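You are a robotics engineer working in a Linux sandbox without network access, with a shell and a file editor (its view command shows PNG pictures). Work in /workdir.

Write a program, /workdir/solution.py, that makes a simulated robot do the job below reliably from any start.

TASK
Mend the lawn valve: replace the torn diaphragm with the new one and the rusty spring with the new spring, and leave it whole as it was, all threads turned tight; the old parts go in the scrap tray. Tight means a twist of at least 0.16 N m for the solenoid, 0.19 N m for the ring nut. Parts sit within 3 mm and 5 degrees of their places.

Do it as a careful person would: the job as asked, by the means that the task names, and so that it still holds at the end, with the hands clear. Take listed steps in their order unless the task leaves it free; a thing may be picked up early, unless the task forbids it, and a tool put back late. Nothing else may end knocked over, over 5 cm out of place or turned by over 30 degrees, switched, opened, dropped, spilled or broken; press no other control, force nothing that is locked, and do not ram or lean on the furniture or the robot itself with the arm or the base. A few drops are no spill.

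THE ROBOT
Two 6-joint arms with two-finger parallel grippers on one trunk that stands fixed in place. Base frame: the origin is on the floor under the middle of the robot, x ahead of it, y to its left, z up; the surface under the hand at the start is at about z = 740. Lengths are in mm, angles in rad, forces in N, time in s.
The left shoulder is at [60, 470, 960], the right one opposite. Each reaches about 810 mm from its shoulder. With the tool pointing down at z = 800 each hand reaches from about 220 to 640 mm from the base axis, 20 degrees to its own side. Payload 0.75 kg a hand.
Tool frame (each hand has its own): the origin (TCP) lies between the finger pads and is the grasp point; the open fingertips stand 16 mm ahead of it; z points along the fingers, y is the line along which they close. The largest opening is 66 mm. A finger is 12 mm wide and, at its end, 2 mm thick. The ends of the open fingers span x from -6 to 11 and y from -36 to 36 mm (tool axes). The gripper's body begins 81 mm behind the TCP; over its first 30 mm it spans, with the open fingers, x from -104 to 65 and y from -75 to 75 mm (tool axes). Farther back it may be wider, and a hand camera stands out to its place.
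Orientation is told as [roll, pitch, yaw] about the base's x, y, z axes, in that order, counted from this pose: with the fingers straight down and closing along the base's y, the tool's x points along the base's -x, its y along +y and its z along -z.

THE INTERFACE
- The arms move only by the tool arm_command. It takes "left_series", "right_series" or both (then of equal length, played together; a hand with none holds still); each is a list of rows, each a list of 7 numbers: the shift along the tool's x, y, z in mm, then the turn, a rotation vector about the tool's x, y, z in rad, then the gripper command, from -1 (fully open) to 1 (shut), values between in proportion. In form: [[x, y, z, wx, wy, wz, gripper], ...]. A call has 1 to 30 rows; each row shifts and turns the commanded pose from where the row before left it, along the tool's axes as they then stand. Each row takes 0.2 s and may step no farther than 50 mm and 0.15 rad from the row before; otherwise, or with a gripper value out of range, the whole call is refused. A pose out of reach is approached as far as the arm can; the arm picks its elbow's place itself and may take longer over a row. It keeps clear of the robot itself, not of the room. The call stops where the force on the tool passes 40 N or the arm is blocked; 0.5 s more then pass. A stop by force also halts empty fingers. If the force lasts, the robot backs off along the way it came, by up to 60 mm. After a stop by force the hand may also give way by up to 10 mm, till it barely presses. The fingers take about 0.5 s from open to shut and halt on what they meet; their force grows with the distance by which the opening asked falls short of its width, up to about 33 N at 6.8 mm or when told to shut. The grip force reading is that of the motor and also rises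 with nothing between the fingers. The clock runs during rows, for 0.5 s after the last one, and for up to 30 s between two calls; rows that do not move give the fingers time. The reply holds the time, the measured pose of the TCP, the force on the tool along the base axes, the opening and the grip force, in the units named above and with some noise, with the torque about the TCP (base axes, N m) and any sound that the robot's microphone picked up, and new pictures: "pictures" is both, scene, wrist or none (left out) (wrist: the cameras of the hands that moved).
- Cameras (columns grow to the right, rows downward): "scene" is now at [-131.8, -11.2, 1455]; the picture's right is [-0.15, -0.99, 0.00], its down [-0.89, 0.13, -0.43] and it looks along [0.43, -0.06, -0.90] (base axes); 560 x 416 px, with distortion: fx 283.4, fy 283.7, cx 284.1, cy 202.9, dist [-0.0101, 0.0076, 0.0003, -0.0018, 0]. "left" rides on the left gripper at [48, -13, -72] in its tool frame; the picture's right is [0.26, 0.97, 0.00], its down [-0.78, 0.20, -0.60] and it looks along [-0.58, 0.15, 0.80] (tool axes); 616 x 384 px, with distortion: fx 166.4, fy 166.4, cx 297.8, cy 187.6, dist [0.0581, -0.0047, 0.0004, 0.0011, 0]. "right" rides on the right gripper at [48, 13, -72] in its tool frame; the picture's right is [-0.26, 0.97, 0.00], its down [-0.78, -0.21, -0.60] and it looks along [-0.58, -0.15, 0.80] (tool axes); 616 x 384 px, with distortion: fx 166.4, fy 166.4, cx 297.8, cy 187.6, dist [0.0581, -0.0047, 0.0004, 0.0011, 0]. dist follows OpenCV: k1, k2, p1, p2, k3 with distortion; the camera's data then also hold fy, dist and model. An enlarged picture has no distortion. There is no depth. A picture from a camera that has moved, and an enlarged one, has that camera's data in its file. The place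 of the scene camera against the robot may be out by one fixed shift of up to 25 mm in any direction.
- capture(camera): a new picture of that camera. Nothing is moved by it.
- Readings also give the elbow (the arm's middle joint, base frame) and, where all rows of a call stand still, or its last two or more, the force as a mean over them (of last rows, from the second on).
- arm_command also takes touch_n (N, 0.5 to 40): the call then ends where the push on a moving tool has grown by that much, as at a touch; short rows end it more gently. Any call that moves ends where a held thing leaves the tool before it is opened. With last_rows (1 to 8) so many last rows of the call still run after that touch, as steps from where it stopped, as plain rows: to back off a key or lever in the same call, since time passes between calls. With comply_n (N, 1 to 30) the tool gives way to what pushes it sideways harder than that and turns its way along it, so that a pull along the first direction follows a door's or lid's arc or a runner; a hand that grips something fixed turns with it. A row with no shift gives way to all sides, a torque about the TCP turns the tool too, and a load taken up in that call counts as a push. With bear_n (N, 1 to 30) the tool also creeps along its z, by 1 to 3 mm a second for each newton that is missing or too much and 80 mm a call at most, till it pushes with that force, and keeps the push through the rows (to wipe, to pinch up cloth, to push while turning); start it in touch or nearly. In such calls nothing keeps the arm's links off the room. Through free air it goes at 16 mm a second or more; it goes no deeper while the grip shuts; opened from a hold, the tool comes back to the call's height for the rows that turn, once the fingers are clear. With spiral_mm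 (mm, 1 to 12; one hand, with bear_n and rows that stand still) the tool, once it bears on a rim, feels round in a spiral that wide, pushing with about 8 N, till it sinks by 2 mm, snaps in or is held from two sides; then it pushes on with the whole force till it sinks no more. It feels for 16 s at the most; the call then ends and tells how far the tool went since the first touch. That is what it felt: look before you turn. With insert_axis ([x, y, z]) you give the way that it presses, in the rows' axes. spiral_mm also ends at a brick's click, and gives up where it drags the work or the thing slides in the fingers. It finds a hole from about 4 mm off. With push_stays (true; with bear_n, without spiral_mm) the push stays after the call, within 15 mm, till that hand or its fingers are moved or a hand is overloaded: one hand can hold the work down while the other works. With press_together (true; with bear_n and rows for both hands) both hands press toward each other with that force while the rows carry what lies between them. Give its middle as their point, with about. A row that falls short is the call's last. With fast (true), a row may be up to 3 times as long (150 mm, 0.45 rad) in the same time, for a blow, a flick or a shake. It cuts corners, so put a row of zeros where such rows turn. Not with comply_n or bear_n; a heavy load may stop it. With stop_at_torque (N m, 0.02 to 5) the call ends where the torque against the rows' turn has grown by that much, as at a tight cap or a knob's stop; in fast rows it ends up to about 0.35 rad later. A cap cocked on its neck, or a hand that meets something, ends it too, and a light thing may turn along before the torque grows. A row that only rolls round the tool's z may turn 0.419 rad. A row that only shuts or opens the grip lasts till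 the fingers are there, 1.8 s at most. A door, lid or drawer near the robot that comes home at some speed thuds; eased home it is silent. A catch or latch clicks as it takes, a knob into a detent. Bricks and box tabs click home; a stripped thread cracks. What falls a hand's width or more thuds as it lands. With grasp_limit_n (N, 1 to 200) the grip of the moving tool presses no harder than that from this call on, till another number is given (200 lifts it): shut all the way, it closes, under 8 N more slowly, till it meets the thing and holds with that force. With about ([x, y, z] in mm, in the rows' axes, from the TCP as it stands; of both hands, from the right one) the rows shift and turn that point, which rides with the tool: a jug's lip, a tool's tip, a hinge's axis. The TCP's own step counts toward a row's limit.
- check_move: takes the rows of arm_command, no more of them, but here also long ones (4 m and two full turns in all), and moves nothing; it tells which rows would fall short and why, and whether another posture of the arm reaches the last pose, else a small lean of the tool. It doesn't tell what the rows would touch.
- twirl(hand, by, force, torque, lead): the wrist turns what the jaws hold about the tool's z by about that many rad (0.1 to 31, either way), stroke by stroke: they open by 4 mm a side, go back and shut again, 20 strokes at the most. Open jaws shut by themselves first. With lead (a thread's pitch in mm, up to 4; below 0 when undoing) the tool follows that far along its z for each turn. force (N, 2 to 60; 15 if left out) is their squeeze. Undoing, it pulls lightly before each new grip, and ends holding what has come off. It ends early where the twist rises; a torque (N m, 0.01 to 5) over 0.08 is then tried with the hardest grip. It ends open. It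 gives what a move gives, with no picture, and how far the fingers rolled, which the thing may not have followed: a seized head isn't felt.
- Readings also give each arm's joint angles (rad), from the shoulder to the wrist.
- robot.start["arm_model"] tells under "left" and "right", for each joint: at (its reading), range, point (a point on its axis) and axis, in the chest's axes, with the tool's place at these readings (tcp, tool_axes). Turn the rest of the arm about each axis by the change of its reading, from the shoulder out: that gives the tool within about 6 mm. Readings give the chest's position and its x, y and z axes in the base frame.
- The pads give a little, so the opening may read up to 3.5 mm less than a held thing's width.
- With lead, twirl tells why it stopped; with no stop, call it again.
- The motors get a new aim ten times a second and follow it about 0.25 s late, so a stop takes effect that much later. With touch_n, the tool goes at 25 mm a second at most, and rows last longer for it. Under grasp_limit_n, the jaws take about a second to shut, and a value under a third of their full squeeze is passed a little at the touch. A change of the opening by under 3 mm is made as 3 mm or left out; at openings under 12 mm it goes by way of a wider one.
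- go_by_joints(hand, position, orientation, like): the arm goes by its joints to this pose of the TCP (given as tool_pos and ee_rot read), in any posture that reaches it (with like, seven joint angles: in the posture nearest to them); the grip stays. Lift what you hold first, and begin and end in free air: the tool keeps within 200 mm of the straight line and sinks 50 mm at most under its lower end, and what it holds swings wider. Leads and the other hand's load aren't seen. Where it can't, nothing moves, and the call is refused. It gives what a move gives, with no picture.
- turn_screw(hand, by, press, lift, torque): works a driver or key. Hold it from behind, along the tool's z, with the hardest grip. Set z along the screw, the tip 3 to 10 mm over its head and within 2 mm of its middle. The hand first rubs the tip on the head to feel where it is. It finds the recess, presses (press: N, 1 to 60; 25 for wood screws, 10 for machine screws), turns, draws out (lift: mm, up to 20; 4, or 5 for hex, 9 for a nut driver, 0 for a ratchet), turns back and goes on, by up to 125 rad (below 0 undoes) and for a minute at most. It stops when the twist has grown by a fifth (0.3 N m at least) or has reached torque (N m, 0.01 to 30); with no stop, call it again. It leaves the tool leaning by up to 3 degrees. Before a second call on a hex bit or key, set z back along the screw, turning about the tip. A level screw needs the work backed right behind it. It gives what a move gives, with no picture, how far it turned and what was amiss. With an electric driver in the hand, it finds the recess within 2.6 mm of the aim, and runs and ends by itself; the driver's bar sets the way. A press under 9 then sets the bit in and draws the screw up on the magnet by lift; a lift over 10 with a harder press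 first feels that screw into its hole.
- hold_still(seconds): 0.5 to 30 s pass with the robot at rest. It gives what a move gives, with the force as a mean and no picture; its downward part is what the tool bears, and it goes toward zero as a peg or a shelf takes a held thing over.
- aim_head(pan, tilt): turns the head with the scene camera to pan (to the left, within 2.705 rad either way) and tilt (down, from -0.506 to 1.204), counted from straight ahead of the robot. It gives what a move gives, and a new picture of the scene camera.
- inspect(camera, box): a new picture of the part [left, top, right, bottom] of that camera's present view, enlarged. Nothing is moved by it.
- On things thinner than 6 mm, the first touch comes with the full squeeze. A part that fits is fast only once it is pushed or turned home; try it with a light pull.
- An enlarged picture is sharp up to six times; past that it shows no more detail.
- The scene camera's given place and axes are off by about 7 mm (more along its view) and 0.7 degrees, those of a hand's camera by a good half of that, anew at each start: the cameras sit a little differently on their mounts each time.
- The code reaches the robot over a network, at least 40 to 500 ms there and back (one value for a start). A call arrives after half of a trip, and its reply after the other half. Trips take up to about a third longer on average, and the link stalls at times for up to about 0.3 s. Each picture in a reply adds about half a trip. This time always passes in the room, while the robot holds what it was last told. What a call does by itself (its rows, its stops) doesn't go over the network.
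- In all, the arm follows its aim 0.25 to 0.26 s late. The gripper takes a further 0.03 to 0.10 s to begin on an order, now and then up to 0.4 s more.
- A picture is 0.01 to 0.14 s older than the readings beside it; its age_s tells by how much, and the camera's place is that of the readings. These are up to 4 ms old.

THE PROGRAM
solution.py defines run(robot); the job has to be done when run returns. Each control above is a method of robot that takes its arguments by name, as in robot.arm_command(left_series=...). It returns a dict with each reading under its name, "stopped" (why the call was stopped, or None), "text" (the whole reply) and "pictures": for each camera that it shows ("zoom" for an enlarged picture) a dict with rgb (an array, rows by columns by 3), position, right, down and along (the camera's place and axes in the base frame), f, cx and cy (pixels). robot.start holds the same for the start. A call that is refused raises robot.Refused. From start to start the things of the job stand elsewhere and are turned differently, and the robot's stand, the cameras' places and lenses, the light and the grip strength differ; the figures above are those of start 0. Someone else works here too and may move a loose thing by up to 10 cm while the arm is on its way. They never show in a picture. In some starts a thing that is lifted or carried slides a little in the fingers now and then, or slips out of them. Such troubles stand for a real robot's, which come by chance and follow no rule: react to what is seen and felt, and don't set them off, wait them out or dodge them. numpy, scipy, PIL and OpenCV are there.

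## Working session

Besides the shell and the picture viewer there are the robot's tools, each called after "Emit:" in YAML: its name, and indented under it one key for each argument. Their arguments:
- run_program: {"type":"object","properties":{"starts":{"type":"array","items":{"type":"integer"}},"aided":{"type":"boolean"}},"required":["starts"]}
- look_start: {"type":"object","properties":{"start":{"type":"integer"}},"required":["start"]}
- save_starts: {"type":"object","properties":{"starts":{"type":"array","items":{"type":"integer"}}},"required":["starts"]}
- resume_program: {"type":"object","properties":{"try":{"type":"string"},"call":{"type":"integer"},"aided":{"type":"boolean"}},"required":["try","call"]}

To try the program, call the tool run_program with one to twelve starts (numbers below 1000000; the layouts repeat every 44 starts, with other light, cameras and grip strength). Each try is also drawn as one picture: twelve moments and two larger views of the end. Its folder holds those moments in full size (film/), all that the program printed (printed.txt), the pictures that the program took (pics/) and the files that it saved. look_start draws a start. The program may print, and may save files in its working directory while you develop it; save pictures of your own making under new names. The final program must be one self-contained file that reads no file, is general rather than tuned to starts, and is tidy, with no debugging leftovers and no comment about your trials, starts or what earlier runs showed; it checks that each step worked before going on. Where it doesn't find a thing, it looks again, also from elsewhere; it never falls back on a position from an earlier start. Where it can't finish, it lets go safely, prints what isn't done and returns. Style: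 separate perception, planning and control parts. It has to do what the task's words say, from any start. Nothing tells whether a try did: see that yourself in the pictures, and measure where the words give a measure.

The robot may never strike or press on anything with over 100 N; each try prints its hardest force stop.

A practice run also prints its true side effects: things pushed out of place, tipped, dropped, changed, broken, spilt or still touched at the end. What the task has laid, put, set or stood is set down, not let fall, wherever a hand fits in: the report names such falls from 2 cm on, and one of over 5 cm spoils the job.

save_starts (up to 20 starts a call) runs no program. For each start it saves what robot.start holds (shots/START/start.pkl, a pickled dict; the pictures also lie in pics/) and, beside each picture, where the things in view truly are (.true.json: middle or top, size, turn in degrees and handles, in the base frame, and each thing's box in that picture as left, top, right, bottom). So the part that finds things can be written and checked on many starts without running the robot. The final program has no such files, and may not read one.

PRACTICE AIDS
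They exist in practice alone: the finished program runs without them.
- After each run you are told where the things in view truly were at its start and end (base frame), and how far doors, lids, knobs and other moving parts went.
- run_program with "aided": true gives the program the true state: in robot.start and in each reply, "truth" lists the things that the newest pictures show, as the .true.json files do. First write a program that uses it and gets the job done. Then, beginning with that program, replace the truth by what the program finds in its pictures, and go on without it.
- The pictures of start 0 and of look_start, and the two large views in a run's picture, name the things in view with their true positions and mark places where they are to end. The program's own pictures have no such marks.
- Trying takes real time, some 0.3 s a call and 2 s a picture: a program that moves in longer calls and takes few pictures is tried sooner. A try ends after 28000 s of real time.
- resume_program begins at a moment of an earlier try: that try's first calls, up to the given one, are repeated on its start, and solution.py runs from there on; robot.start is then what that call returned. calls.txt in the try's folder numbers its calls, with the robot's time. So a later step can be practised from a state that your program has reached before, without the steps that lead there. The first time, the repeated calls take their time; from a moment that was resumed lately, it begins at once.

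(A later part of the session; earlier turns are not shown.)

```bash
cd /workdir && cat dev/dbg.py dev/r2.py; cat src/e_control.py
```

```text
# ---- development hooks
import pickle as _pk, os as _os, time as _time, traceback as _tb
from PIL import Image as _Im
np.set_printoptions(precision=1, suppress=True, linewidth=200)
class DBG: n=0; real=0; link=None; job=None; T={}; keep=True; depth=0; handled=set()
def say(*a):
    with open('log.txt','a') as f: print('[%4d %4.0f]'%(DBG.n, DBG.link.readings['time'] if DBG.link else 0)+' '*DBG.depth, *a, file=f)
_call=Link.call
def _c(self,name,**kw):
    DBG.link=self; DBG.n+=1
    DBG.real+=name!='check_move'
    try: r=_call(self,name,**kw)
    except Exception as e: say('REFUSED',name,str(e)[:200]); raise
    if r.get('stopped'): say('STOPPED',name,r['stopped'])
    for l in r.get('text','').split('\n'):
        if 'heard' in l: say('SOUND',l)
    if name=='check_move' and 'every row is in reach' not in r: say('check_move:',r['text'][r['text'].find('('):][:70].replace('\n',' '))
    for t in r.get('truth',[]) or []:
        if 'centre' in t:
            k=t['name']
            if k in ('diffuser','orange plug','orange lead'): continue
            o=DBG.T.get(k); job=DBG.job
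            if o and job and job.bench and norm(np.subtract(o['centre'],t['centre'])[:2])>6 and k not in DBG.handled and k not in ('solenoid','ring nut'): say('MOVED',k,o['centre'],t['centre'],'last seen at',o['n'])
            DBG.handled.discard(k); t=dict(t,n=DBG.n); DBG.T[k]=t
    if DBG.job and DBG.job.holder(): DBG.handled.add({'bonnet':'valve bonnet'}.get(DBG.job.holder().hold.part.name,DBG.job.holder().hold.part.name))
    return r
Link.call=_c
def T(name):
    t=DBG.T.get({'bonnet':'valve bonnet','valve':'lawn valve body'}.get(name,name))
    return 'T%s y%s t%s'%([int(x) for x in t['centre']],t.get('yaw'),t.get('tilt')) if t else ''
def tl(axis): return np.degrees(turn_vector(swing(UP,axis))[:2])
def state(h,tag=''):
    p=h.pose(); say(tag,h.side,p.p,'tilt',tl(-p.axis),'w',h.width,h.reading('grip_force'),'F',np.array(h.reading('contact_force')),'M',h.reading('moment'),'lag',((h.aim-h.joints())*1000).round().astype(int),'q6 %.2f'%h.joints()[5])
def keep(view,name,items=(),scale=1):
    if not DBG.keep: return
    im=view.rgb.copy()
    for shape,pose in items:
        for p in trace(view,shape,pose)[1]: cv2.circle(im,tuple(np.round(p*16).astype(int)),14,(255,0,255),-1,cv2.LINE_AA,4)
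    name=name.replace(' ','_'); k=0
    while _os.path.exists(f'z_{DBG.n:04d}_{name}{k}.jpg'): k+=1
    _Im.fromarray(im).save(f'z_{DBG.n:04d}_{name}{k}.jpg',quality=88)
    _pk.dump(dict(rgb=cv2.imencode('.jpg',view.rgb,[1,95])[1],cam=(view.camera.p,view.camera.R),K=view.matrix,dist=view.dist,tool=(view.tool.p,view.tool.R) if hasattr(view,'tool') else None,blockers=[(b.normals,b.offsets) for b in view.blockers],poses=[(p.p,p.R) for s,p in items]),open(f'z_{DBG.n:04d}_{name}{k}.pkl','wb'))
def _wrapf(name,after):
    f=globals()[name]
    def g(*a,**k):
        r=f(*a,**k); after(r,*a,**k); return r
    globals()[name]=g
def _fp(r,views,part,guess,reach,*a):
    say('fit_part',part.name,len(views),middle_of(part,r.pose),'d',middle_of(part,r.pose)-middle_of(part,guess),'tilt',tl(r.pose.axis),'share %.2f'%r.share,r.count,T(part.name))
    for v in views: keep(v,part.name,[(part.shape,r.pose),(part.shape,guess)][:1])
def _fh(r,view,part,held,width):
    say('fit_held',part.name,'pinch',r.pose.at(UP*part.pinch),'d',r.pose.at(UP*part.pinch)-held.at(UP*part.pinch),'lean %.1f was %.1f'%tuple(np.degrees(np.arctan2(p.axis[0],-p.axis[2])) for p in (r.pose,held)),'share %.2f'%r.share,r.count,'w',width,T(part.name))
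    keep(view,'held_'+part.name,[(squashed(part.shape,(width+.9)/STEM_WIDTH) if part in DIAPHRAGMS else part.shape,view.tool@r.pose)])
def _fl(r,view,guess,reach):
    say('plate',r.pose.p,'d',(r.pose.p-guess.p)[:2],'yaw %.1f'%np.degrees(r.pose.yaw),'share %.2f'%r.share,r.count,T('valve'))
    if r.share<0.75: keep(view,'plate',[(plate_shape,r.pose)])
def _fw(r,view,guess):
    say('whole',r.pose.p,'tilt',tl(r.pose.axis),'share %.2f'%r.share,T('valve'))
    if r.share<0.75: keep(view,'whole',[(whole_valve_shape,r.pose)])
def _pl(r,bench,part,*h):
    say('places',part.name,[p[:2].astype(int).tolist() for p in r[:4]])
    im=np.dstack([bench.bare*200]*3).astype(np.uint8)
    for k,p in enumerate(r[:4]): cv2.circle(im,(int((p[1]+760)/4),int((p[0]-120)/4)),6-k,(255,0,0),-1)
    _Im.fromarray(im[::-1,::-1]).save(f'z_{DBG.n:04d}_places.png')
_wrapf('fit_part',_fp); _wrapf('fit_held',_fh); _wrapf('fit_plate',_fl); _wrapf('fit_whole_valve',_fw); _wrapf('free_places',_pl)
def _wrapm(cls,name,after=None,quiet=False):
    f=getattr(cls,name)
    def g(self,*a,**k):
        if not quiet: say('>',name,*[getattr(x,'name',getattr(x,'side','')) for x in a])
        n=DBG.n; DBG.depth+=not quiet
        try: r=f(self,*a,**k)
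        except Trouble as e:
            if not getattr(e,'said',0): e.said=1; say('TROUBLE in',name,e)
            raise
        finally: DBG.depth-=not quiet
        if after: after(self,r,DBG.n-n,*a,**k)
        return r
    setattr(cls,name,g)
for _n in ('find_in_valve','find_tray','find_valve','introduce','take_out','insert','pick','set_down','unscrew_nut','seat_nut_anew','lookouts'): _wrapm(Job,_n)
def _fs(r,views,part,seat):
    say('seated',part.name,'miss',middle_of(part,r.pose)-middle_of(part,seat),'t%.0f share %.2f'%(np.degrees(r.pose.tilt),r.share),r.count,'look',has_look(views[0],part,r.pose,True),T(part.name),T('valve'))
    for v in views: keep(v,'seated_'+part.name,[(STEMS.get(part,part.shape),r.pose)])
_wrapf('fit_in_valve',_fs)
_wrapm(Hand,'screw_home',lambda s,r,n,*a: say('screw_home',r,n,'calls Mz',s.reading('moment')[2],'w',s.width,'q6 %.2f'%s.aim[5],'undone before %.2f'%DBG.job.bench.undone),True)
_wrapm(Job,'screw_down_nut',lambda s,r,n: say('nut down, undone %.2f'%s.bench.undone),True)
_wrapm(Job,'sight_worker',lambda s,r,n: say('sighted',s.bench.valve.p,'twist',np.degrees(s.worker.twist),'mount',s.worker.mount.p,np.degrees(turn_vector(s.worker.mount.R@s.worker.nominal_mount.R.T)),'dist %.0f'%apart(s.worker.shoulder,s.bench.valve.p)),True)
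_wrapm(Job,'squeeze',lambda s,r,n,h,*a,**k: state(h,'gripped'),True)
_wrapm(Job,'best_grasp',lambda s,r,n,h,part,o: say('grasp',h.side,r and (r.p,'tilt',tl(-r.axis),'roll %.1f'%wrap(r.yaw-h.down(r.p).yaw)),'cost %.2f'%o[0][0],n,'checks'),True)
_wrapm(Hand,'lower',lambda s,r,n,pose,point,**k: (say('lowered short %.1f in %d calls, off'%(r,n),(s.pose().at(point)-pose.at(point))[:2]),state(s)),True)
_wrapm(Hand,'draw',lambda s,r,n,by,pt: state(s,'drawn by %s in %d'%(by,n)),True)
_wrapm(Hand,'settle',lambda s,r,n,*a,**k: n>8 and say('settle took',n),True)
def snapshot(job,tag):
    nm=lambda p:p.name; P=lambda p:p and (p.p,p.R); b=job.bench
    st=dict(hands=[dict(twist=h.twist,shift=h.shift,mount=P(h.mount),aim=h.aim,way=h.way,opening=h.opening,bias=h.camera_bias,hold=h.hold and (h.hold.part.name,P(h.hold.pose))) for h in job.hands],
      out=[h.side for h in job.out],worker=job.worker.side,head=(job.head.shift,job.head.picture),valve=P(b.valve),tray=P(b.tray),inside=[p.name for p in b.inside],places={k.name:P(v) for k,v in b.places.items()},hints={k.name:v for k,v in b.hints.items()},undone=b.undone,bare=(b.looks,b.sightings,b.redness),n=DBG.n,start=DBG.start)
    _pk.dump(st,open(f'stash_{tag}.pkl','wb')); say('=== stash',tag,'at call',DBG.n)
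def restore(robot,run,tag):
    st=_pk.load(open(f'/workdir/runs/{run}/stash_{tag}.pkl','rb')); DBG.start=st['start']; now=robot.start
    class R: start=st['start']
    job=Job(R); job.link.robot=robot; job.link.readings=now; DBG.link=job.link; DBG.n=st['n']
    parts={p.name:p for p in (NUT,BONNET,*SPRINGS,*DIAPHRAGMS)}
    for h,d in zip(job.hands,st['hands']):
        h.twist,h.shift,h.mount,h.aim,h.way,h.opening,h.camera_bias=d['twist'],d['shift'],Pose(*d['mount']),d['aim'],d['way'],d['opening'],d['bias']
        h.hold=d['hold'] and Hold(parts[d['hold'][0]],Pose(*d['hold'][1]))
    job.out=[h for h in job.hands if h.side in st['out']]; job.worker=[h for h in job.hands if h.side==st['worker']][0]
    job.head.shift,job.head.picture=st['head']; b=job.bench=Bench(Pose(*st['valve'])); b.tray=st['tray'] and Pose(*st['tray'])
    b.inside=[parts[n] for n in st['inside']]; b.places={parts[k]:Pose(*v) for k,v in st['places'].items()}; b.looks,b.sightings,b.redness=st['bare']; b.hints={parts[k]:v for k,v in st['hints'].items()}; b.undone=st['undone']
    return job
def play(job,first=0,last=99):
    DBG.job=job
    try:
        for k,(name,action,*args) in enumerate(job.steps()):
            if first<=k<=last:
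                say('#### step',k,name); job.see_through(action,*args); snapshot(job,k+1)
        say('steps done'); return True
    except Exception as e:
        say(_tb.format_exc()[-700:]); print('FAILED step',k,name,repr(e)[:150]); return False
def fresh(robot):
    DBG.start={k:v for k,v in robot.start.items()}; job=Job(robot); DBG.link=job.link; return job
def peek(job,tag,save=None,names=('ring nut','bonnet','valve')):
    h=job.worker; r=job.link.call('capture',camera=h.side); p=h.pose()
    say(tag,p.p,'w',h.width,'F',np.array(h.reading('contact_force')),'M',h.reading('moment'),'q6 %.3f'%h.joints()[5],'lag %.0f'%(1000*(h.aim-h.joints())[5]),*[T(n) for n in names])
    if save: _Im.fromarray(r['pictures'][h.side]['rgb']).save(save+'.png')
_NUD=[]
_nudge=Hand.nudge
def _n2(self,change,least=0.0015,step=30.0):
    import sys
    rec=dict(n=DBG.n,side=self.side,q0=self.joints(),aim0=self.aim.copy(),way0=self.way.copy(),change=np.array(change),by=sys._getframe(1).f_code.co_name,hold=bool(self.hold),opening=self.opening)
    try: _nudge(self,change,least,step)
    finally:
        rec.update(q1=self.joints(),aim1=self.aim.copy(),way1=self.way.copy(),F=self.reading('contact_force')); _NUD.append(rec)
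        if len(_NUD)%20==0: _pk.dump(_NUD,open('nudges.pkl','wb'))
Hand.nudge=_n2
_see=Job.see_through
def _s2(self,step,*a):
    k=[i for i,(n,s,*b) in enumerate(self.steps()) if s==step and tuple(b)==a][0]
    say('#### step',k,self.steps()[k][0]); _see(self,step,*a); snapshot(self,k+1)
Job.see_through=_s2
def run(robot):
    job=DBG.job=fresh(robot)
    try: not_done=job.do_all()
    except Exception: say(_tb.format_exc()[-900:]); print('CRASH',_tb.format_exc()[-300:]); return
    finally: _pk.dump(_NUD,open('nudges.pkl','wb'))
    say('not done',not_done); print('not done',not_done)


# ======================================================================== control: one arm with its hand and camera

DECK_EDGE = 185.0
DECK = block([-400, -720, 0], [DECK_EDGE, 720, 830])     # the robot's own body
PAD = np.array([2.0, 0.0, 11.0])                         # the point of the tool that a grip is centred on
Hold = namedtuple('Hold', 'part pose')             # a part in the fingers, with its pose in the tool's axes


class Trouble(Exception):
    """A step did not work."""


class Lost(Trouble):
    """A part cannot be found anywhere."""


class Slip(Trouble):
    """A part has left the fingers above this place."""

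    def __init__(self, part, place):
        super().__init__(f'the {part.name} slipped out of the fingers')
        self.part, self.place = part, place


class Chain:
    """Kinematics of one arm as its motors read it: waist, shoulder, elbow, forearm, wrist pitch, wrist roll.

    The arms are mirror images; sense makes their joints count alike."""
    JOINTS = [0, 1, 3, 4, 5, 6]

    def __init__(self, model, chest):
        mirror = np.sign(model['axis'][0][2])
        self.sense = np.array([mirror, 1, 1, mirror, 1, -mirror])
        self.zero = self.angles(model['at'])
        self.limits = np.sort(np.array(model['range'])[self.JOINTS] * self.sense[:, None])
        self.points = chest.at(np.array(model['point'])[self.JOINTS])
        self.axes = unit(np.array(model['axis'])[self.JOINTS] * self.sense[:, None]) @ chest.R.T
        u, _, v = np.linalg.svd(np.array(model['tool_axes']).T)
        self.tool = chest @ Pose(model['tcp'], u @ v)
        self.shoulder = self.points[1]
        self.span = norm(self.points[2] - self.shoulder) + norm(self.points[4] - self.points[2])
        self.hand = norm(self.tool.p - self.points[4])

    def angles(self, readings):
        return np.array(readings)[self.JOINTS] * self.sense

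    def forward(self, q):
        """The tool's pose and the joints' axes and points."""
        link, axes, points = Pose(np.zeros(3)), [], []
        for axis, point, rotation in zip(self.axes, self.points, turn(self.axes * (q - self.zero)[:, None])):
            axes.append(link.R @ axis)
            points.append(link.at(point))
            link = link @ Pose(point - rotation @ point, rotation)
        return link @ self.tool, np.array(axes), np.array(points)

    def jacobian(self, q):
        tool, axes, points = self.forward(q)
        return np.hstack([np.cross(axes, tool.p - points), axes]).T

    def solve(self, goal, q, pose_at=None):
        """The joint angles near q that bring the tool (or what pose_at makes of the angles) to the goal."""
        scale = np.array([1, 1, 1, 200, 200, 200.0])
        for _ in range(50):
            pose = pose_at(q) if pose_at else self.forward(q)[0]
            miss = np.r_[goal.p - pose.p, turn_vector(goal.R @ pose.R.T)] * scale
            slope = self.jacobian(q) * scale[:, None]
            step = np.linalg.solve(slope.T @ slope + 4 * np.eye(6), slope.T @ miss)
            q = q + step * min(1.0, 0.3 / max(np.abs(step).max(), 1e-9))
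            q[2] = max(q[2], 0.22)
            if np.abs(step).max() < 2e-5:
                break
        return q


class Link:
    """The robot, with its latest readings."""

    def __init__(self, robot):
        self.robot, self.readings = robot, robot.start

    def call(self, name, **arguments):
        reply = getattr(self.robot, name)(**arguments)
        if 'left_tool_pos' in reply:
            self.readings = reply
        return reply


class Head:
    """The scene camera; shift is the error of its place."""

    def __init__(self, link):
        self.link, self.shift = link, np.zeros(3)
        self.picture = link.readings['pictures']['scene']

    def view_of(self, picture):
        view = View(picture, camera_pose(picture).shifted(self.shift))
        view.blockers = [DECK]
        return view

    def aim(self, pan, tilt):
        self.picture = self.link.call('aim_head', pan=pan, tilt=tilt)['pictures']['scene']
        return self.view_of(self.picture)

    def look(self, points, margin=2):
        box = box_around(self.view_of(self.picture), points, margin)
        return self.view_of(self.link.call('inspect', camera='scene', box=box)['pictures']['zoom'])


class Hand:
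    """Poses given to and by a Hand are its readings, corrected by what its camera has seen."""
    # How far a joint's aim has to turn back before the joint follows, and how far it may lead the joint.
    SLACK = np.array([0.006, 0.022, 0.009, 0.005, 0.006, 0.009])
    LEAD = np.array([[-0.018, -0.06, -0.04, -0.03, -0.025, -0.025], [0.018, 0.022, 0.04, 0.03, 0.025, 0.025]])
    SPARE_REACH = 20.0     # nearer than this to its full stretch the arm cannot be steered finely
    ROLL_END = 2.75        # of the wrist's strokes

    def __init__(self, link, side):
        self.link, self.side = link, side
        start = link.readings
        self.chain = Chain(start['arm_model'][side], Pose(start['chest position'], np.array(start['chest axes']).T))
        self.raw_camera = start['pictures'][side]
        s = 1 if side == 'left' else -1
        self.nominal_mount = camera_pose({
            'position': [48.3, -12.8 * s, -72.4], 'right': [0.256 * s, 0.9667, 0],
            'down': [-0.7757, 0.2055 * s, -0.5968], 'along': [-0.5768, 0.1528 * s, 0.8024]})
        self.mount = self.nominal_mount
        self.camera_bias = self.read().p - (camera_pose(self.raw_camera) @ self.mount.inverse()).p
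        self.twist = np.zeros(2)       # error of the read orientation about the forearm and the wrist's pitch axis
        self.shift = np.zeros(3)       # error of the read place
        self.opening = OPEN
        self.hold = None
        self.resync()

    # ---- state

    def reading(self, name):
        return self.link.readings[f'{self.side}_{name}']

    def read(self):
        return Pose(self.reading('tool_pos'), Rotation.from_euler('xyz', self.reading('ee_rot')).as_matrix() @ TOOL_DOWN)

    @property
    def width(self):
        return float(self.reading('gripper_width'))

    def joints(self, read=None):
        return self.chain.solve(read or self.read(), self.chain.angles(self.reading('joint angles')))

    def pose_at(self, q):
        tool, axes, _ = self.chain.forward(q)
        return Pose(tool.p + self.shift, turn(self.twist @ axes[3:5]) @ tool.R)

    def pose(self):
        return self.pose_at(self.joints())

    def resync(self):
        """Start afresh from where the arm is, after the robot has set its aim by itself."""
        self.aim, self.way = self.joints(), np.zeros(6)

    def rebase(self):
        """In free air, tell the robot the aim outright, since the sum of the rows drifts away from it."""
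        self.resync()
        pose, like = self.chain.forward(self.aim)[0], np.zeros(7)
        like[Chain.JOINTS] = self.aim * self.chain.sense
        try:
            self.link.call('go_by_joints', hand=self.side, position=pose.p.tolist(), like=like.tolist(),
                           orientation=Rotation.from_matrix(pose.R @ TOOL_DOWN).as_euler('xyz').tolist())
        except self.link.robot.Refused:
            pass

    def level_by(self, axis):
        """Correct the read orientation so that a direction, seen in a thing that stands upright, points up."""
        axes = self.chain.forward(self.joints())[1][3:5]
        self.twist = self.twist + np.linalg.solve(axes[:, :2].T, turn_vector(swing(axis, UP))[:2])

    # ---- reach

    @property
    def shoulder(self):
        return self.chain.shoulder + self.shift

    def bearing(self, place):
        return float(np.arctan2(*(np.asarray(place) - self.shoulder)[1::-1]))

    def down(self, place, roll=0.0):
        """The tool pointing down at a place, the camera toward the shoulder unless rolled."""
        return Pose(place, pointing_down(self.bearing(place) + roll))

    def spare_reach(self, pose):
        outward = heading(self.bearing(pose.p))
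        error = turn(self.twist @ [outward, np.cross(UP, outward)])
        return self.chain.span - norm(pose.p - self.chain.hand * error.T @ pose.axis - self.shoulder) - self.SPARE_REACH

    def within_reach(self, pose, point=PAD):
        """The pose, leaned outward about a point of the tool as little as the arm's length demands."""
        pivot, across = pose.at(point), np.cross(heading(self.bearing(pose.p)), UP)
        for lean in np.arange(0, 1.0, 0.005):
            rotation = turn(across * lean)
            leaned = Pose(pivot + rotation @ (pose.p - pivot), rotation @ pose.R)
            if self.spare_reach(leaned) > 0:
                return leaned
        raise Trouble(f'the {self.side} hand cannot reach {np.round(pose.p)}')

    def joints_for(self, pose):
        q = self.joints()
        q[0] += wrap(self.bearing(pose.p) - self.bearing(self.pose_at(q).p))
        q = self.chain.solve(pose, q, self.pose_at)
        q[5] = wrap(q[5])
        return np.clip(q, self.chain.limits[:, 0] + 0.02, self.chain.limits[:, 1] - 0.02)

    def can_take(self, *poses):
        """Whether the arm gets through these poses in an easy posture, clear of the robot's own body."""
        rows, last = [], self.aim
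        for pose in map(self.within_reach, poses):
            q = self.joints_for(pose)
            if norm(self.pose_at(q).p - pose.p) > 2 or abs(q[3]) > 1.4 or q[4] < 0.2 or abs(q[5]) > self.ROLL_END + 0.2:
                return False
            rows, last = rows + self.rows_between(last, q, 150, 0.9), q
        return 'every row is in reach' in self.link.call('check_move', **{f'{self.side}_series': rows[:30]})

    # ---- moving

    def send(self, rows, may_stop=False, give=55, **options):
        for first in range(0, len(rows), 30):
            stopped = self.link.call('arm_command', **{f'{self.side}_series': rows[first:first + 30]}, **options)['stopped']
            if first + 30 >= len(rows) and norm(self.chain.forward(self.aim)[0].p - self.read().p) > give:
                stopped = stopped or 'it fell short'
            if stopped:
                self.resync()
            if self.hold and self.width < self.hold.part.width - 5:
                part, self.hold = self.hold.part, None
                raise Slip(part, self.pose().p)
            if stopped and not may_stop:
                raise Trouble(f'the {self.side} arm was stopped: {stopped}')
            if stopped:
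                return False
        return True

    def row(self, shift=(0, 0, 0), rotation=(0, 0, 0)):
        return [float(v) for v in (*shift, *rotation, np.clip(1 - 2 * self.opening / OPEN, -1, 1))]

    def rows_between(self, first, second, step, turn_step):
        """Rows along the straight line between the poses at two sets of joint angles."""
        start, end = self.chain.forward(first)[0], self.chain.forward(second)[0]
        turned = max(norm(turn_vector(start.R.T @ end.R)), 1.2 * abs(second[5] - first[5]), np.abs(second - first).max())
        count = int(max(norm(end.p - start.p) / step, turned / turn_step)) + 1
        rows, last = [], start
        for part in np.arange(1, count + 1) / count:
            pose = Pose(start.p + part * (end.p - start.p), self.chain.forward(first + part * (second - first))[0].R)
            rows.append(self.row(last.local(pose.p), turn_vector(last.R.T @ pose.R)))
            last = pose
        return rows

    def rows_to(self, aim, step=30.0):
        rows, self.aim = self.rows_between(self.aim, aim, step, min(0.12, step / 150)), aim
        return rows

    def nudge(self, change, least=0.0015, step=30.0):
        """Turn the joints by so much from where they are, taking up each one's slack."""
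        q, moving = self.joints(), np.abs(change) > least
        way = np.where(moving, np.sign(change), self.way)
        aim = q + np.clip(self.aim - q + (way - self.way) * self.SLACK / 2, *self.LEAD) + change * moving
        aim[2] = max(aim[2], 0.26)
        self.way = way
        self.send(self.rows_to(aim, step))

    def move(self, pose, step=30.0):
        self.nudge(self.joints_for(self.within_reach(pose)) - self.joints(), step=step)

    def roll(self, by, rate=0.4, **options):
        """Turn the tool about its own z, with the last joint alone."""
        count = int(abs(by) / rate) + 1
        self.aim = self.aim - [0, 0, 0, 0, 0, by]
        return self.send([self.row(rotation=(0, 0, by / count))] * count, **options)

    def roll_to(self, angle):
        self.roll(self.aim[5] - angle)

    def screw_home(self, torque, step, end=-ROLL_END):
        """Turn what the fingers grip slowly till it is this tight or the wrist is at the end; tells whether it is tight."""
        while True:
            for _ in range(8):
                self.roll(step)
                if -self.pose().axis @ self.reading('moment') > torque:
                    return True
            if self.aim[5] < end + 0.05:
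                return False
            self.roll(min(1.45, self.aim[5] - end), 0.05, may_stop=True, stop_at_torque=0.15)

    def trim(self, miss, point):
        """Shift a point of the tool a little on the level with the wrist, whose joints stick least."""
        q = self.joints()
        _, axes, points = self.chain.forward(q)
        slope = np.cross(axes[3:5], self.pose_at(q).at(point) - self.shift - points[3:5])[:, :2].T
        self.nudge(np.r_[0, 0, 0, np.linalg.solve(slope, miss[:2]), 0], 0.0012, 10)

    def settle(self, pose, across=0.7, along=1.5, point=PAD):
        """Bring a point of the tool to where it is in this pose, within these bounds on the level and in height."""
        pose = self.within_reach(pose, point)
        goal, wanted = self.joints_for(pose), pose.at(point)
        for attempt in range(18):
            now, ease = self.pose(), max(1.0, attempt / 7)
            miss = (wanted - now.at(point)) / ease
            placed = abs(miss[2]) < along and angle_between(pose.axis, now.axis) < 0.025 * ease
            if placed and norm(miss[:2]) < across:
                return
            if self.reading('contact_force')[2] > 20:
                raise Trouble(f'something is in the way of the {self.side} hand')
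            if placed and norm(miss[:2]) < 4:
                self.trim(miss * ease, point)
            else:
                self.nudge(goal - self.joints(), 0.003, 12)
        raise Trouble(f'the {self.side} hand did not get within {np.round(wanted - self.pose().at(point), 1)} mm of its place')

    def lower(self, pose, point, steer=0.0):
        """Let a point of the tool down in short steps to where it is in this pose, or till something bears it.

        The wrist keeps it finely over that place for the first steer mm. Returns how far above it the point has stayed."""
        wanted, start, owed = pose.at(point), self.pose().at(point)[2], 0.0
        free_lead = self.aim - self.joints()
        for _ in range(40):
            before = self.pose().at(point)
            if before[2] - wanted[2] < 0.7 or owed > 6.5:
                break
            if start - before[2] < steer and owed < 3 and apart(before, wanted) > 0.9:
                self.trim(wanted - before, point)
            here, step = self.pose(), min(3.0, before[2] - wanted[2] + 1)
            aside = (wanted - here.at(point)) * [1, 1, 0]
            aside = unit(aside) * np.clip(norm(aside) - 0.8, 0, 2.5)
            if owed < 1.5:
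                free_lead = self.aim - self.joints()
            self.nudge(self.joints_for(self.within_reach(here.shifted(aside - UP * step), point)) - self.joints(), 0.0005, 10)
            owed = max(0.0, 0.8 * owed + step - (here.at(point) - self.pose().at(point))[2])
        if owed > 3:
            self.send(self.rows_to(self.joints() + free_lead, 10))
        return self.pose().at(point)[2] - wanted[2]

    def draw(self, by, point):
        """Slide what the fingers grip along the bench, however far the soft arm gives before it follows; then slacken."""
        start, lead = self.pose(), self.aim - self.joints()
        for pulled in np.arange(5, norm(by) + 70, 5):
            if (self.pose().at(point) - start.at(point)) @ unit(by) > norm(by) - 3:
                break
            self.send(self.rows_to(self.joints_for(start.shifted(unit(by) * pulled)) + lead, 10), give=90)
        moved = start.shifted((self.pose().at(point) - start.at(point)) * [1, 1, 0])
        self.send(self.rows_to(self.joints_for(moved) + lead, 10))

    def grip(self, opening, force=None):
        """Move the fingers, with each joint's aim taken back to the middle of its slack, where it does not creep."""
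        aim, self.way = self.aim - self.way * self.SLACK / 2, np.zeros(6)
        rows = self.rows_to(aim)
        self.opening = opening
        self.send(rows + [self.row()] * 2, **({'grasp_limit_n': force} if force else {}))
        return self.width

    # ---- seeing

    def look(self, points=None, margin=2):
        """A picture from the hand's camera: all it sees, or an enlargement of the part that holds these points."""
        if points is None:
            picture = self.link.call('capture', camera=self.side)['pictures'][self.side]
        else:
            box = box_around(View(self.raw_camera, self.pose() @ self.mount), points, margin)
            picture = self.link.call('inspect', camera=self.side, box=box)['pictures']['zoom']
        view = View(picture)
        view.joints = self.joints((view.camera @ self.nominal_mount.inverse()).shifted(self.camera_bias))
        return self.place_view(view)

    def place_view(self, view):
        """Set where one of its pictures was taken from, by all that the hand knows of its errors now."""
        view.tool = self.pose_at(view.joints)
        view.camera = view.tool @ self.mount
        view.blockers = [hull.placed(view.tool) for hull in finger_hulls(self.width)] + [DECK]
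        return view

    def calibrate(self):
        """Find how the camera sits on its mount from where it sees the fingertips."""
        view = self.look(self.pose().at(finger_shape(self.width)(None).points), margin=18)
        view.blockers = []
        found = fit_fingers(view, view.tool, self.width)
        if found.share > 0.85:
            self.mount = found.pose.inverse() @ view.camera
        return found.share > 0.85

    def sight_in(self, seen, true):
        """Turn the camera about the fingertips so that what it saw at one point of the tool's axes lies at another."""
        tips = UP * FINGER_END
        rotation = swing(seen - tips, true - tips)
        self.mount = Pose(tips - rotation @ tips, rotation) @ self.mount


def box_around(view, points, margin):
    """The part of a picture that holds the points, no smaller than what can be enlarged sharply."""
    pixels = view.project(points).reshape(-1, 2).clip(0, view.size - 1)
    low, high = pixels.min(0) - margin, pixels.max(0) + margin
    half = np.minimum(np.maximum((high - low) / 2, view.size / 12), view.size / 2)
    middle = ((low + high) / 2).clip(half, view.size - half)
    return [int(round(v)) for v in (*(middle - half), *(middle + half))]
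```

```bash
cd /workdir && grep -v plug runs/046_start68/log.txt | sed -n 118,200p | cut -c1-200
```

```text
[ 347  418] #### step 7 put in the new spring
[ 347  418] > pick new spring left
[ 348  418]  grasp left (array([541.5, 323. , 761.4]), 'tilt', array([0.3, 0.5]), 'roll -0.2') cost 3.93 1 checks
[ 356  430]  fit_part new spring 2 [539.6 324.5 751.1] d [ 1.3 -0.3  0.7] tilt [-49.6 -76.8] share 0.77 126 T[539, 323, 750] y-123.0 t90
[ 366  441]  gripped left [543.9 322.7 762.7] tilt [-0.8 -1.5] w 19.4 21.9 F [1.8 0.1 0.2] M [-0.05, -0.02, 0.0] lag [ -1 -24  -3  -3  -1  -2] q6 -0.27
[ 369  444]  fit_held new spring pinch [ 7.2 -0.3 11.4] d [ 0.7 -0.3 -0.1] lean 89.4 was 89.7 share 0.61 56 w 19.4 T[534, 324, 919] y-119.0 t91
[ 369  444] places new spring [[340, 68], [328, 524], [564, 192], [612, 556]]
[ 369  444] > set_down left  
[ 373  451]  fit_held new spring pinch [ 7.2 -0.4 11.5] d [-0.  -0.   0.1] lean 89.3 was 89.4 share 0.75 57 w 19.4 T[338, 59, 777] y-57.0 t91
[ 382  460]  lowered short 7.7 in 8 calls, off [ 2.  -1.6]
[ 382  460]   left [346.5  69.5 760.7] tilt [ 0.4 -0.8] w 19.4 21.6 F [-4.2  6.   1.6] M [-0.05, -0.12, 0.03] lag [ -3  -8 -16  -1  -2   2] q6 1.50
[ 384  463] > pick new spring left
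[ 385  463]  grasp left (array([334.5,  62.1, 759. ]), 'tilt', array([ 24.9, -43.2]), 'roll 1.5') cost 4.49 1 checks
[ 390  471]  fit_part new spring 1 [340.7  59.5 756.2] d [-1.3 -6.9  5.8] tilt [ 48.  -77.9] share 0.65 60 T[337, 60, 750] y-55.0 t90
[ 390  471] > lookouts 
[ 396  480] fit_part new spring 1 [340.7  66.3 745.3] d [ 2.7  0.3 -7.1] tilt [ 47.  -74.4] share 0.69 64 T[337, 60, 750] y-55.0 t90
[ 396  480] > pick new spring left
[ 397  480]  grasp left (array([333. ,  62.5, 759.7]), 'tilt', array([ 25.6, -40.5]), 'roll 1.5') cost 4.60 1 checks
[ 404  491]  fit_part new spring 2 [343.5  62.1 755.1] d [ 3.5 -4.8  4.3] tilt [ 49.2 -80.4] share 0.62 128 T[337, 60, 750] y-55.0 t90
[ 404  491] > lookouts 
[ 410  501] fit_part new spring 1 [300.1 -83.6 775.8] d [ 4.1 -7.6 23.5] tilt [-88.4  -4.6] share 0.54 48 T[337, 60, 750] y-55.0 t90
[ 411  501] fit_part new spring 1 [223.3  82.5 745.7] d [-2.7 10.5 -6.6] tilt [ 7.5 86.8] share 0.68 38 T[337, 60, 750] y-55.0 t90
[ 412  501] fit_part new spring 1 [399.  206.7 753. ] d [1.  2.7 0.7] tilt [-7.  84.9] share 0.44 64 T[337, 60, 750] y-55.0 t90
[ 415  504] fit_part new spring 1 [206.4  18.2 751.4] d [-17.6   2.2  -0.9] tilt [-1.1 -6. ] share 0.47 64 T[337, 60, 750] y-55.0 t90
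[ 416  504] fit_part new spring 1 [552.1 654.8 743.3] d [  6.1 -11.2  -9. ] tilt [-10.8  -1.7] share 0.56 64 T[337, 60, 750] y-55.0 t90
[ 417  504] fit_part new spring 1 [318.7 664.3 761.9] d [-7.3 10.3  9.6] tilt [ -5.2 -90.9] share 0.76 34 T[337, 60, 750] y-55.0 t90
[ 420  509] fit_part new spring 1 [402.7 205.4 752.7] d [-1.3  9.4  0.4] tilt [-8.  87.1] share 0.58 45 T[337, 60, 750] y-55.0 t90
[ 421  509] fit_part new spring 1 [319.3 176.1 759.8] d [-12.7   4.1   7.5] tilt [ 34.8 -76.3] share 0.47 64 T[337, 60, 750] y-55.0 t90
[ 422  509] fit_part new spring 1 [294.1 -81.3 757.6] d [-9.9 -5.3  5.3] tilt [-63.5  48.1] share 0.50 64 T[337, 60, 750] y-55.0 t90
[ 428  518] fit_part new spring 1 [542.1 314.7 747.2] d [-5.9 -1.3 -5.1] tilt [-2.   6.8] share 0.38 64 T[337, 60, 750] y-55.0 t90
[ 429  518] fit_part new spring 1 [ 311.5 -113.   748. ] d [-2.5  5.  -4.4] tilt [81.5 45.6] share 0.58 64 T[337, 60, 750] y-55.0 t90
[ 430  518] fit_part new spring 1 [ 307.  -111.7  756.1] d [  9.  -13.7   3.8] tilt [83.5 42.5] share 0.59 64 T[337, 60, 750] y-55.0 t90
[ 431  518] fit_part new spring 1 [294.4 669.3 761.7] d [14.4 13.3  9.3] tilt [-37.  -84.8] share 0.23 64 T[337, 60, 750] y-55.0 t90
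[ 432  518] fit_part new spring 1 [ 514.  -439.6  758.9] d [  8.  -13.6   6.5] tilt [-10.5 -20.8] share 0.62 64 T[337, 60, 750] y-55.0 t90
[ 433  518] fit_part new spring 1 [ 537.5 -439.7  745.6] d [-4.5 -7.7 -6.8] tilt [ 9.3 16.1] share 0.78 64 T[337, 60, 750] y-55.0 t90
[ 434  518] fit_part new spring 1 [381.7 201.9 749.8] d [-2.3 -2.1 -2.5] tilt [-93.2 -17.7] share 0.62 64 T[337, 60, 750] y-55.0 t90
[ 435  518] fit_part new spring 1 [294.3 158.8 759. ] d [ 8.3 -3.2  6.7] tilt [-32.4 -78.3] share 0.42 64 T[337, 60, 750] y-55.0 t90
[ 436  518] fit_part new spring 1 [415.8  28.9 752.2] d [-4.2  0.9 -0.1] tilt [-77.8 -25.4] share 0.36 64 T[337, 60, 750] y-55.0 t90
[ 441  527] fit_part new spring 1 [388.9 644.3 760.8] d [10.9 -7.7  8.5] tilt [ 4.7 92. ] share 0.28 64 T[337, 60, 750] y-55.0 t90
[ 442  527] fit_part new spring 1 [462.1 215.2 747.6] d [-1.9  5.2 -4.7] tilt [-103.  -20.] share 0.41 64 T[337, 60, 750] y-55.0 t90
[ 443  527] fit_part new spring 1 [234.3 486.4 756.2] d [2.3 2.4 3.9] tilt [ 5.7 83.4] share 0.50 54 T[337, 60, 750] y-55.0 t90
[ 446  531] fit_part new spring 1 [238.2 577.8 741.5] d [  4.2 -12.2 -10.9] tilt [-11.3  96.8] share 0.52 64 T[337, 60, 750] y-55.0 t90
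[ 447  531] fit_part new spring 1 [537.4 296.5 751.7] d [-12.6  -1.5  -0.6] tilt [-1.6  6.8] share 0.25 64 T[337, 60, 750] y-55.0 t90
[ 448  531] fit_part new spring 1 [240.3 545.1 746.7] d [ 0.3  3.1 -5.7] tilt [-23.7   2.7] share 0.53 64 T[337, 60, 750] y-55.0 t90
[ 451  536] fit_part new spring 1 [323.   61.9 752.3] d [ 1.   3.9 -0.1] tilt [ 47.8 -77.3] share 0.83 64 T[337, 60, 750] y-55.0 t90
[ 451  536] > pick new spring left
[ 452  536]  grasp left (array([325.8,  63.6, 763.3]), 'tilt', array([ 0.5, -0.8]), 'roll 1.5') cost 6.21 1 checks
[ 460  554]  fit_part new spring 2 [343.1  65.2 748.2] d [20.1  3.3 -4.1] tilt [ 47.3 -78.7] share 0.66 128 T[337, 60, 750] y-55.0 t90
[ 460  554] > pick new spring left
[ 461  554]  grasp left (array([335.5,  60.6, 756.5]), 'tilt', array([ 26.7, -44.4]), 'roll 1.5') cost 4.51 1 checks
[ 463  558]  fit_part new spring 1 [341.1  58.9 757.2] d [-2.  -6.3  9. ] tilt [ 48.8 -76.6] share 0.78 64 T[337, 60, 750] y-55.0 t90
[ 463  558] > lookouts 
[ 469  567] fit_part new spring 1 [315.8 -72.2 761. ] d [19.8  1.8  8.6] tilt [0.  0.1] share 0.48 64 T[337, 60, 750] y-55.0 t90
[ 470  567] fit_part new spring 1 [224.7  83.7 741.9] d [ -1.3  19.7 -10.5] tilt [  4.2 101.9] share 0.85 33 T[337, 60, 750] y-55.0 t90
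[ 471  567] fit_part new spring 1 [398.7 205.3 751.4] d [-1.3 -0.7 -0.9] tilt [103.6   6. ] share 0.42 64 T[337, 60, 750] y-55.0 t90
[ 474  571] fit_part new spring 1 [539.5 657.7 741.9] d [ -8.5 -10.3 -10.5] tilt [-11.6   0.4] share 0.52 64 T[337, 60, 750] y-55.0 t90
[ 475  571] fit_part new spring 1 [321.9 672.2 762.9] d [-6.1 14.2 10.6] tilt [-0.9 89.9] share 0.78 36 T[337, 60, 750] y-55.0 t90
[ 476  571] fit_part new spring 1 [507.6  36.6 751.5] d [ 1.6  0.6 -0.8] tilt [-91.3 -11.8] share 0.38 64 T[337, 60, 750] y-55.0 t90
[ 479  576] fit_part new spring 1 [403.1 205.6 753.1] d [-0.9  1.6  0.8] tilt [-7.8 87.9] share 0.52 52 T[337, 60, 750] y-55.0 t90
[ 480  576] fit_part new spring 1 [324.7 174.2 752.3] d [-7.3  2.2 -0.1] tilt [ 2.5 80.3] share 0.48 64 T[337, 60, 750] y-55.0 t90
[ 481  576] fit_part new spring 1 [242.  166.  752.3] d [0. 0. 0.] tilt [0. 0.] share 0.00 0 T[337, 60, 750] y-55.0 t90
[ 487  585] fit_part new spring 1 [542.3 314.7 747.1] d [-5.7 -1.3 -5.2] tilt [ 41.  -88.9] share 0.39 64 T[337, 60, 750] y-55.0 t90
[ 488  585] fit_part new spring 1 [ 315.8 -118.   752.9] d [1.8 0.  0.6] tilt [-8.8 -5.3] share 0.55 64 T[337, 60, 750] y-55.0 t90
[ 489  585] fit_part new spring 1 [312.5 -82.5 760.9] d [14.5 15.5  8.5] tilt [-0.  -0.1] share 0.55 64 T[337, 60, 750] y-55.0 t90
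[ 490  585] fit_part new spring 1 [295.4 669.4 762.1] d [15.4 13.4  9.7] tilt [-40.7 -88.4] share 0.25 64 T[337, 60, 750] y-55.0 t90
[ 491  585] fit_part new spring 1 [ 525.4 -431.2  759.5] d [17.4 -7.2  7.2] tilt [10.7 18.8] share 0.75 64 T[337, 60, 750] y-55.0 t90
[ 492  585] fit_part new spring 1 [ 537.6 -439.7  745.4] d [-4.4 -7.7 -6.9] tilt [ 8.8 16.4] share 0.73 64 T[337, 60, 750] y-55.0 t90
[ 493  585] fit_part new spring 1 [290.8 153.6 759.1] d [ 4.8 -8.4  6.8] tilt [-66.8  28.5] share 0.61 64 T[337, 60, 750] y-55.0 t90
[ 494  585] fit_part new spring 1 [381.  201.8 750.7] d [-3.  -2.2 -1.6] tilt [-92.3 -19.5] share 0.50 64 T[337, 60, 750] y-55.0 t90
[ 495  585] fit_part new spring 1 [417.6  27.5 750.2] d [-2.4 -0.5 -2.1] tilt [-87.9 -19.2] share 0.36 64 T[337, 60, 750] y-55.0 t90
[ 500  595] fit_part new spring 1 [386.7 645.2 760.6] d [ 6.7 -6.8  8.3] tilt [ 8.6 89.2] share 0.28 64 T[337, 60, 750] y-55.0 t90
[ 501  595] fit_part new spring 1 [462.4 215.1 747.8] d [-1.6  5.1 -4.6] tilt [-99.  -21.9] share 0.34 64 T[337, 60, 750] y-55.0 t90
[ 502  595] fit_part new spring 1 [234.5 485.  754.1] d [2.5 1.  1.7] tilt [ 6.2 83.9] share 0.42 60 T[337, 60, 750] y-55.0 t90
[ 505  599] fit_part new spring 1 [240.2 575.7 743.4] d [  6.2 -14.3  -8.9] tilt [ 3.9 92.6] share 0.53 64 T[337, 60, 750] y-55.0 t90
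[ 506  599] fit_part new spring 1 [535.8 296.8 752.8] d [-12.2  -1.2   0.5] tilt [-0.  0.] share 0.27 64 T[337, 60, 750] y-55.0 t90
[ 507  599] fit_part new spring 1 [242.  543.6 748.8] d [ 2.   1.6 -3.6] tilt [-20.7  -5.5] share 0.53 64 T[337, 60, 750] y-55.0 t90
[ 510  604] fit_part new spring 1 [323.5  60.3 750.8] d [ 1.5  2.3 -1.5] tilt [-49.5  75.5] share 0.75 64 T[337, 60, 750] y-55.0 t90
[ 510  604] > pick new spring left
[ 511  604]  grasp left (array([326.5,  62.3, 761.8]), 'tilt', array([-0.1,  0.2]), 'roll 1.6') cost 6.32 1 checks
[ 519  621]  fit_part new spring 2 [342.4  65.6 748.8] d [18.9  5.3 -2. ] tilt [ 48.7 -78.5] share 0.70 128 T[337, 60, 750] y-55.0 t90
[ 519  621] > pick new spring left
[ 520  621]  grasp left (array([334.7,  60.8, 757.1]), 'tilt', array([ 27.5, -44.4]), 'roll 1.5') cost 4.67 1 checks
[ 525  628]  fit_part new spring 2 [343.7  61.7 755.7] d [ 1.3 -3.9  6.9] tilt [ 48.3 -79.9] share 0.53 128 T[337, 60, 750] y-55.0 t90
```

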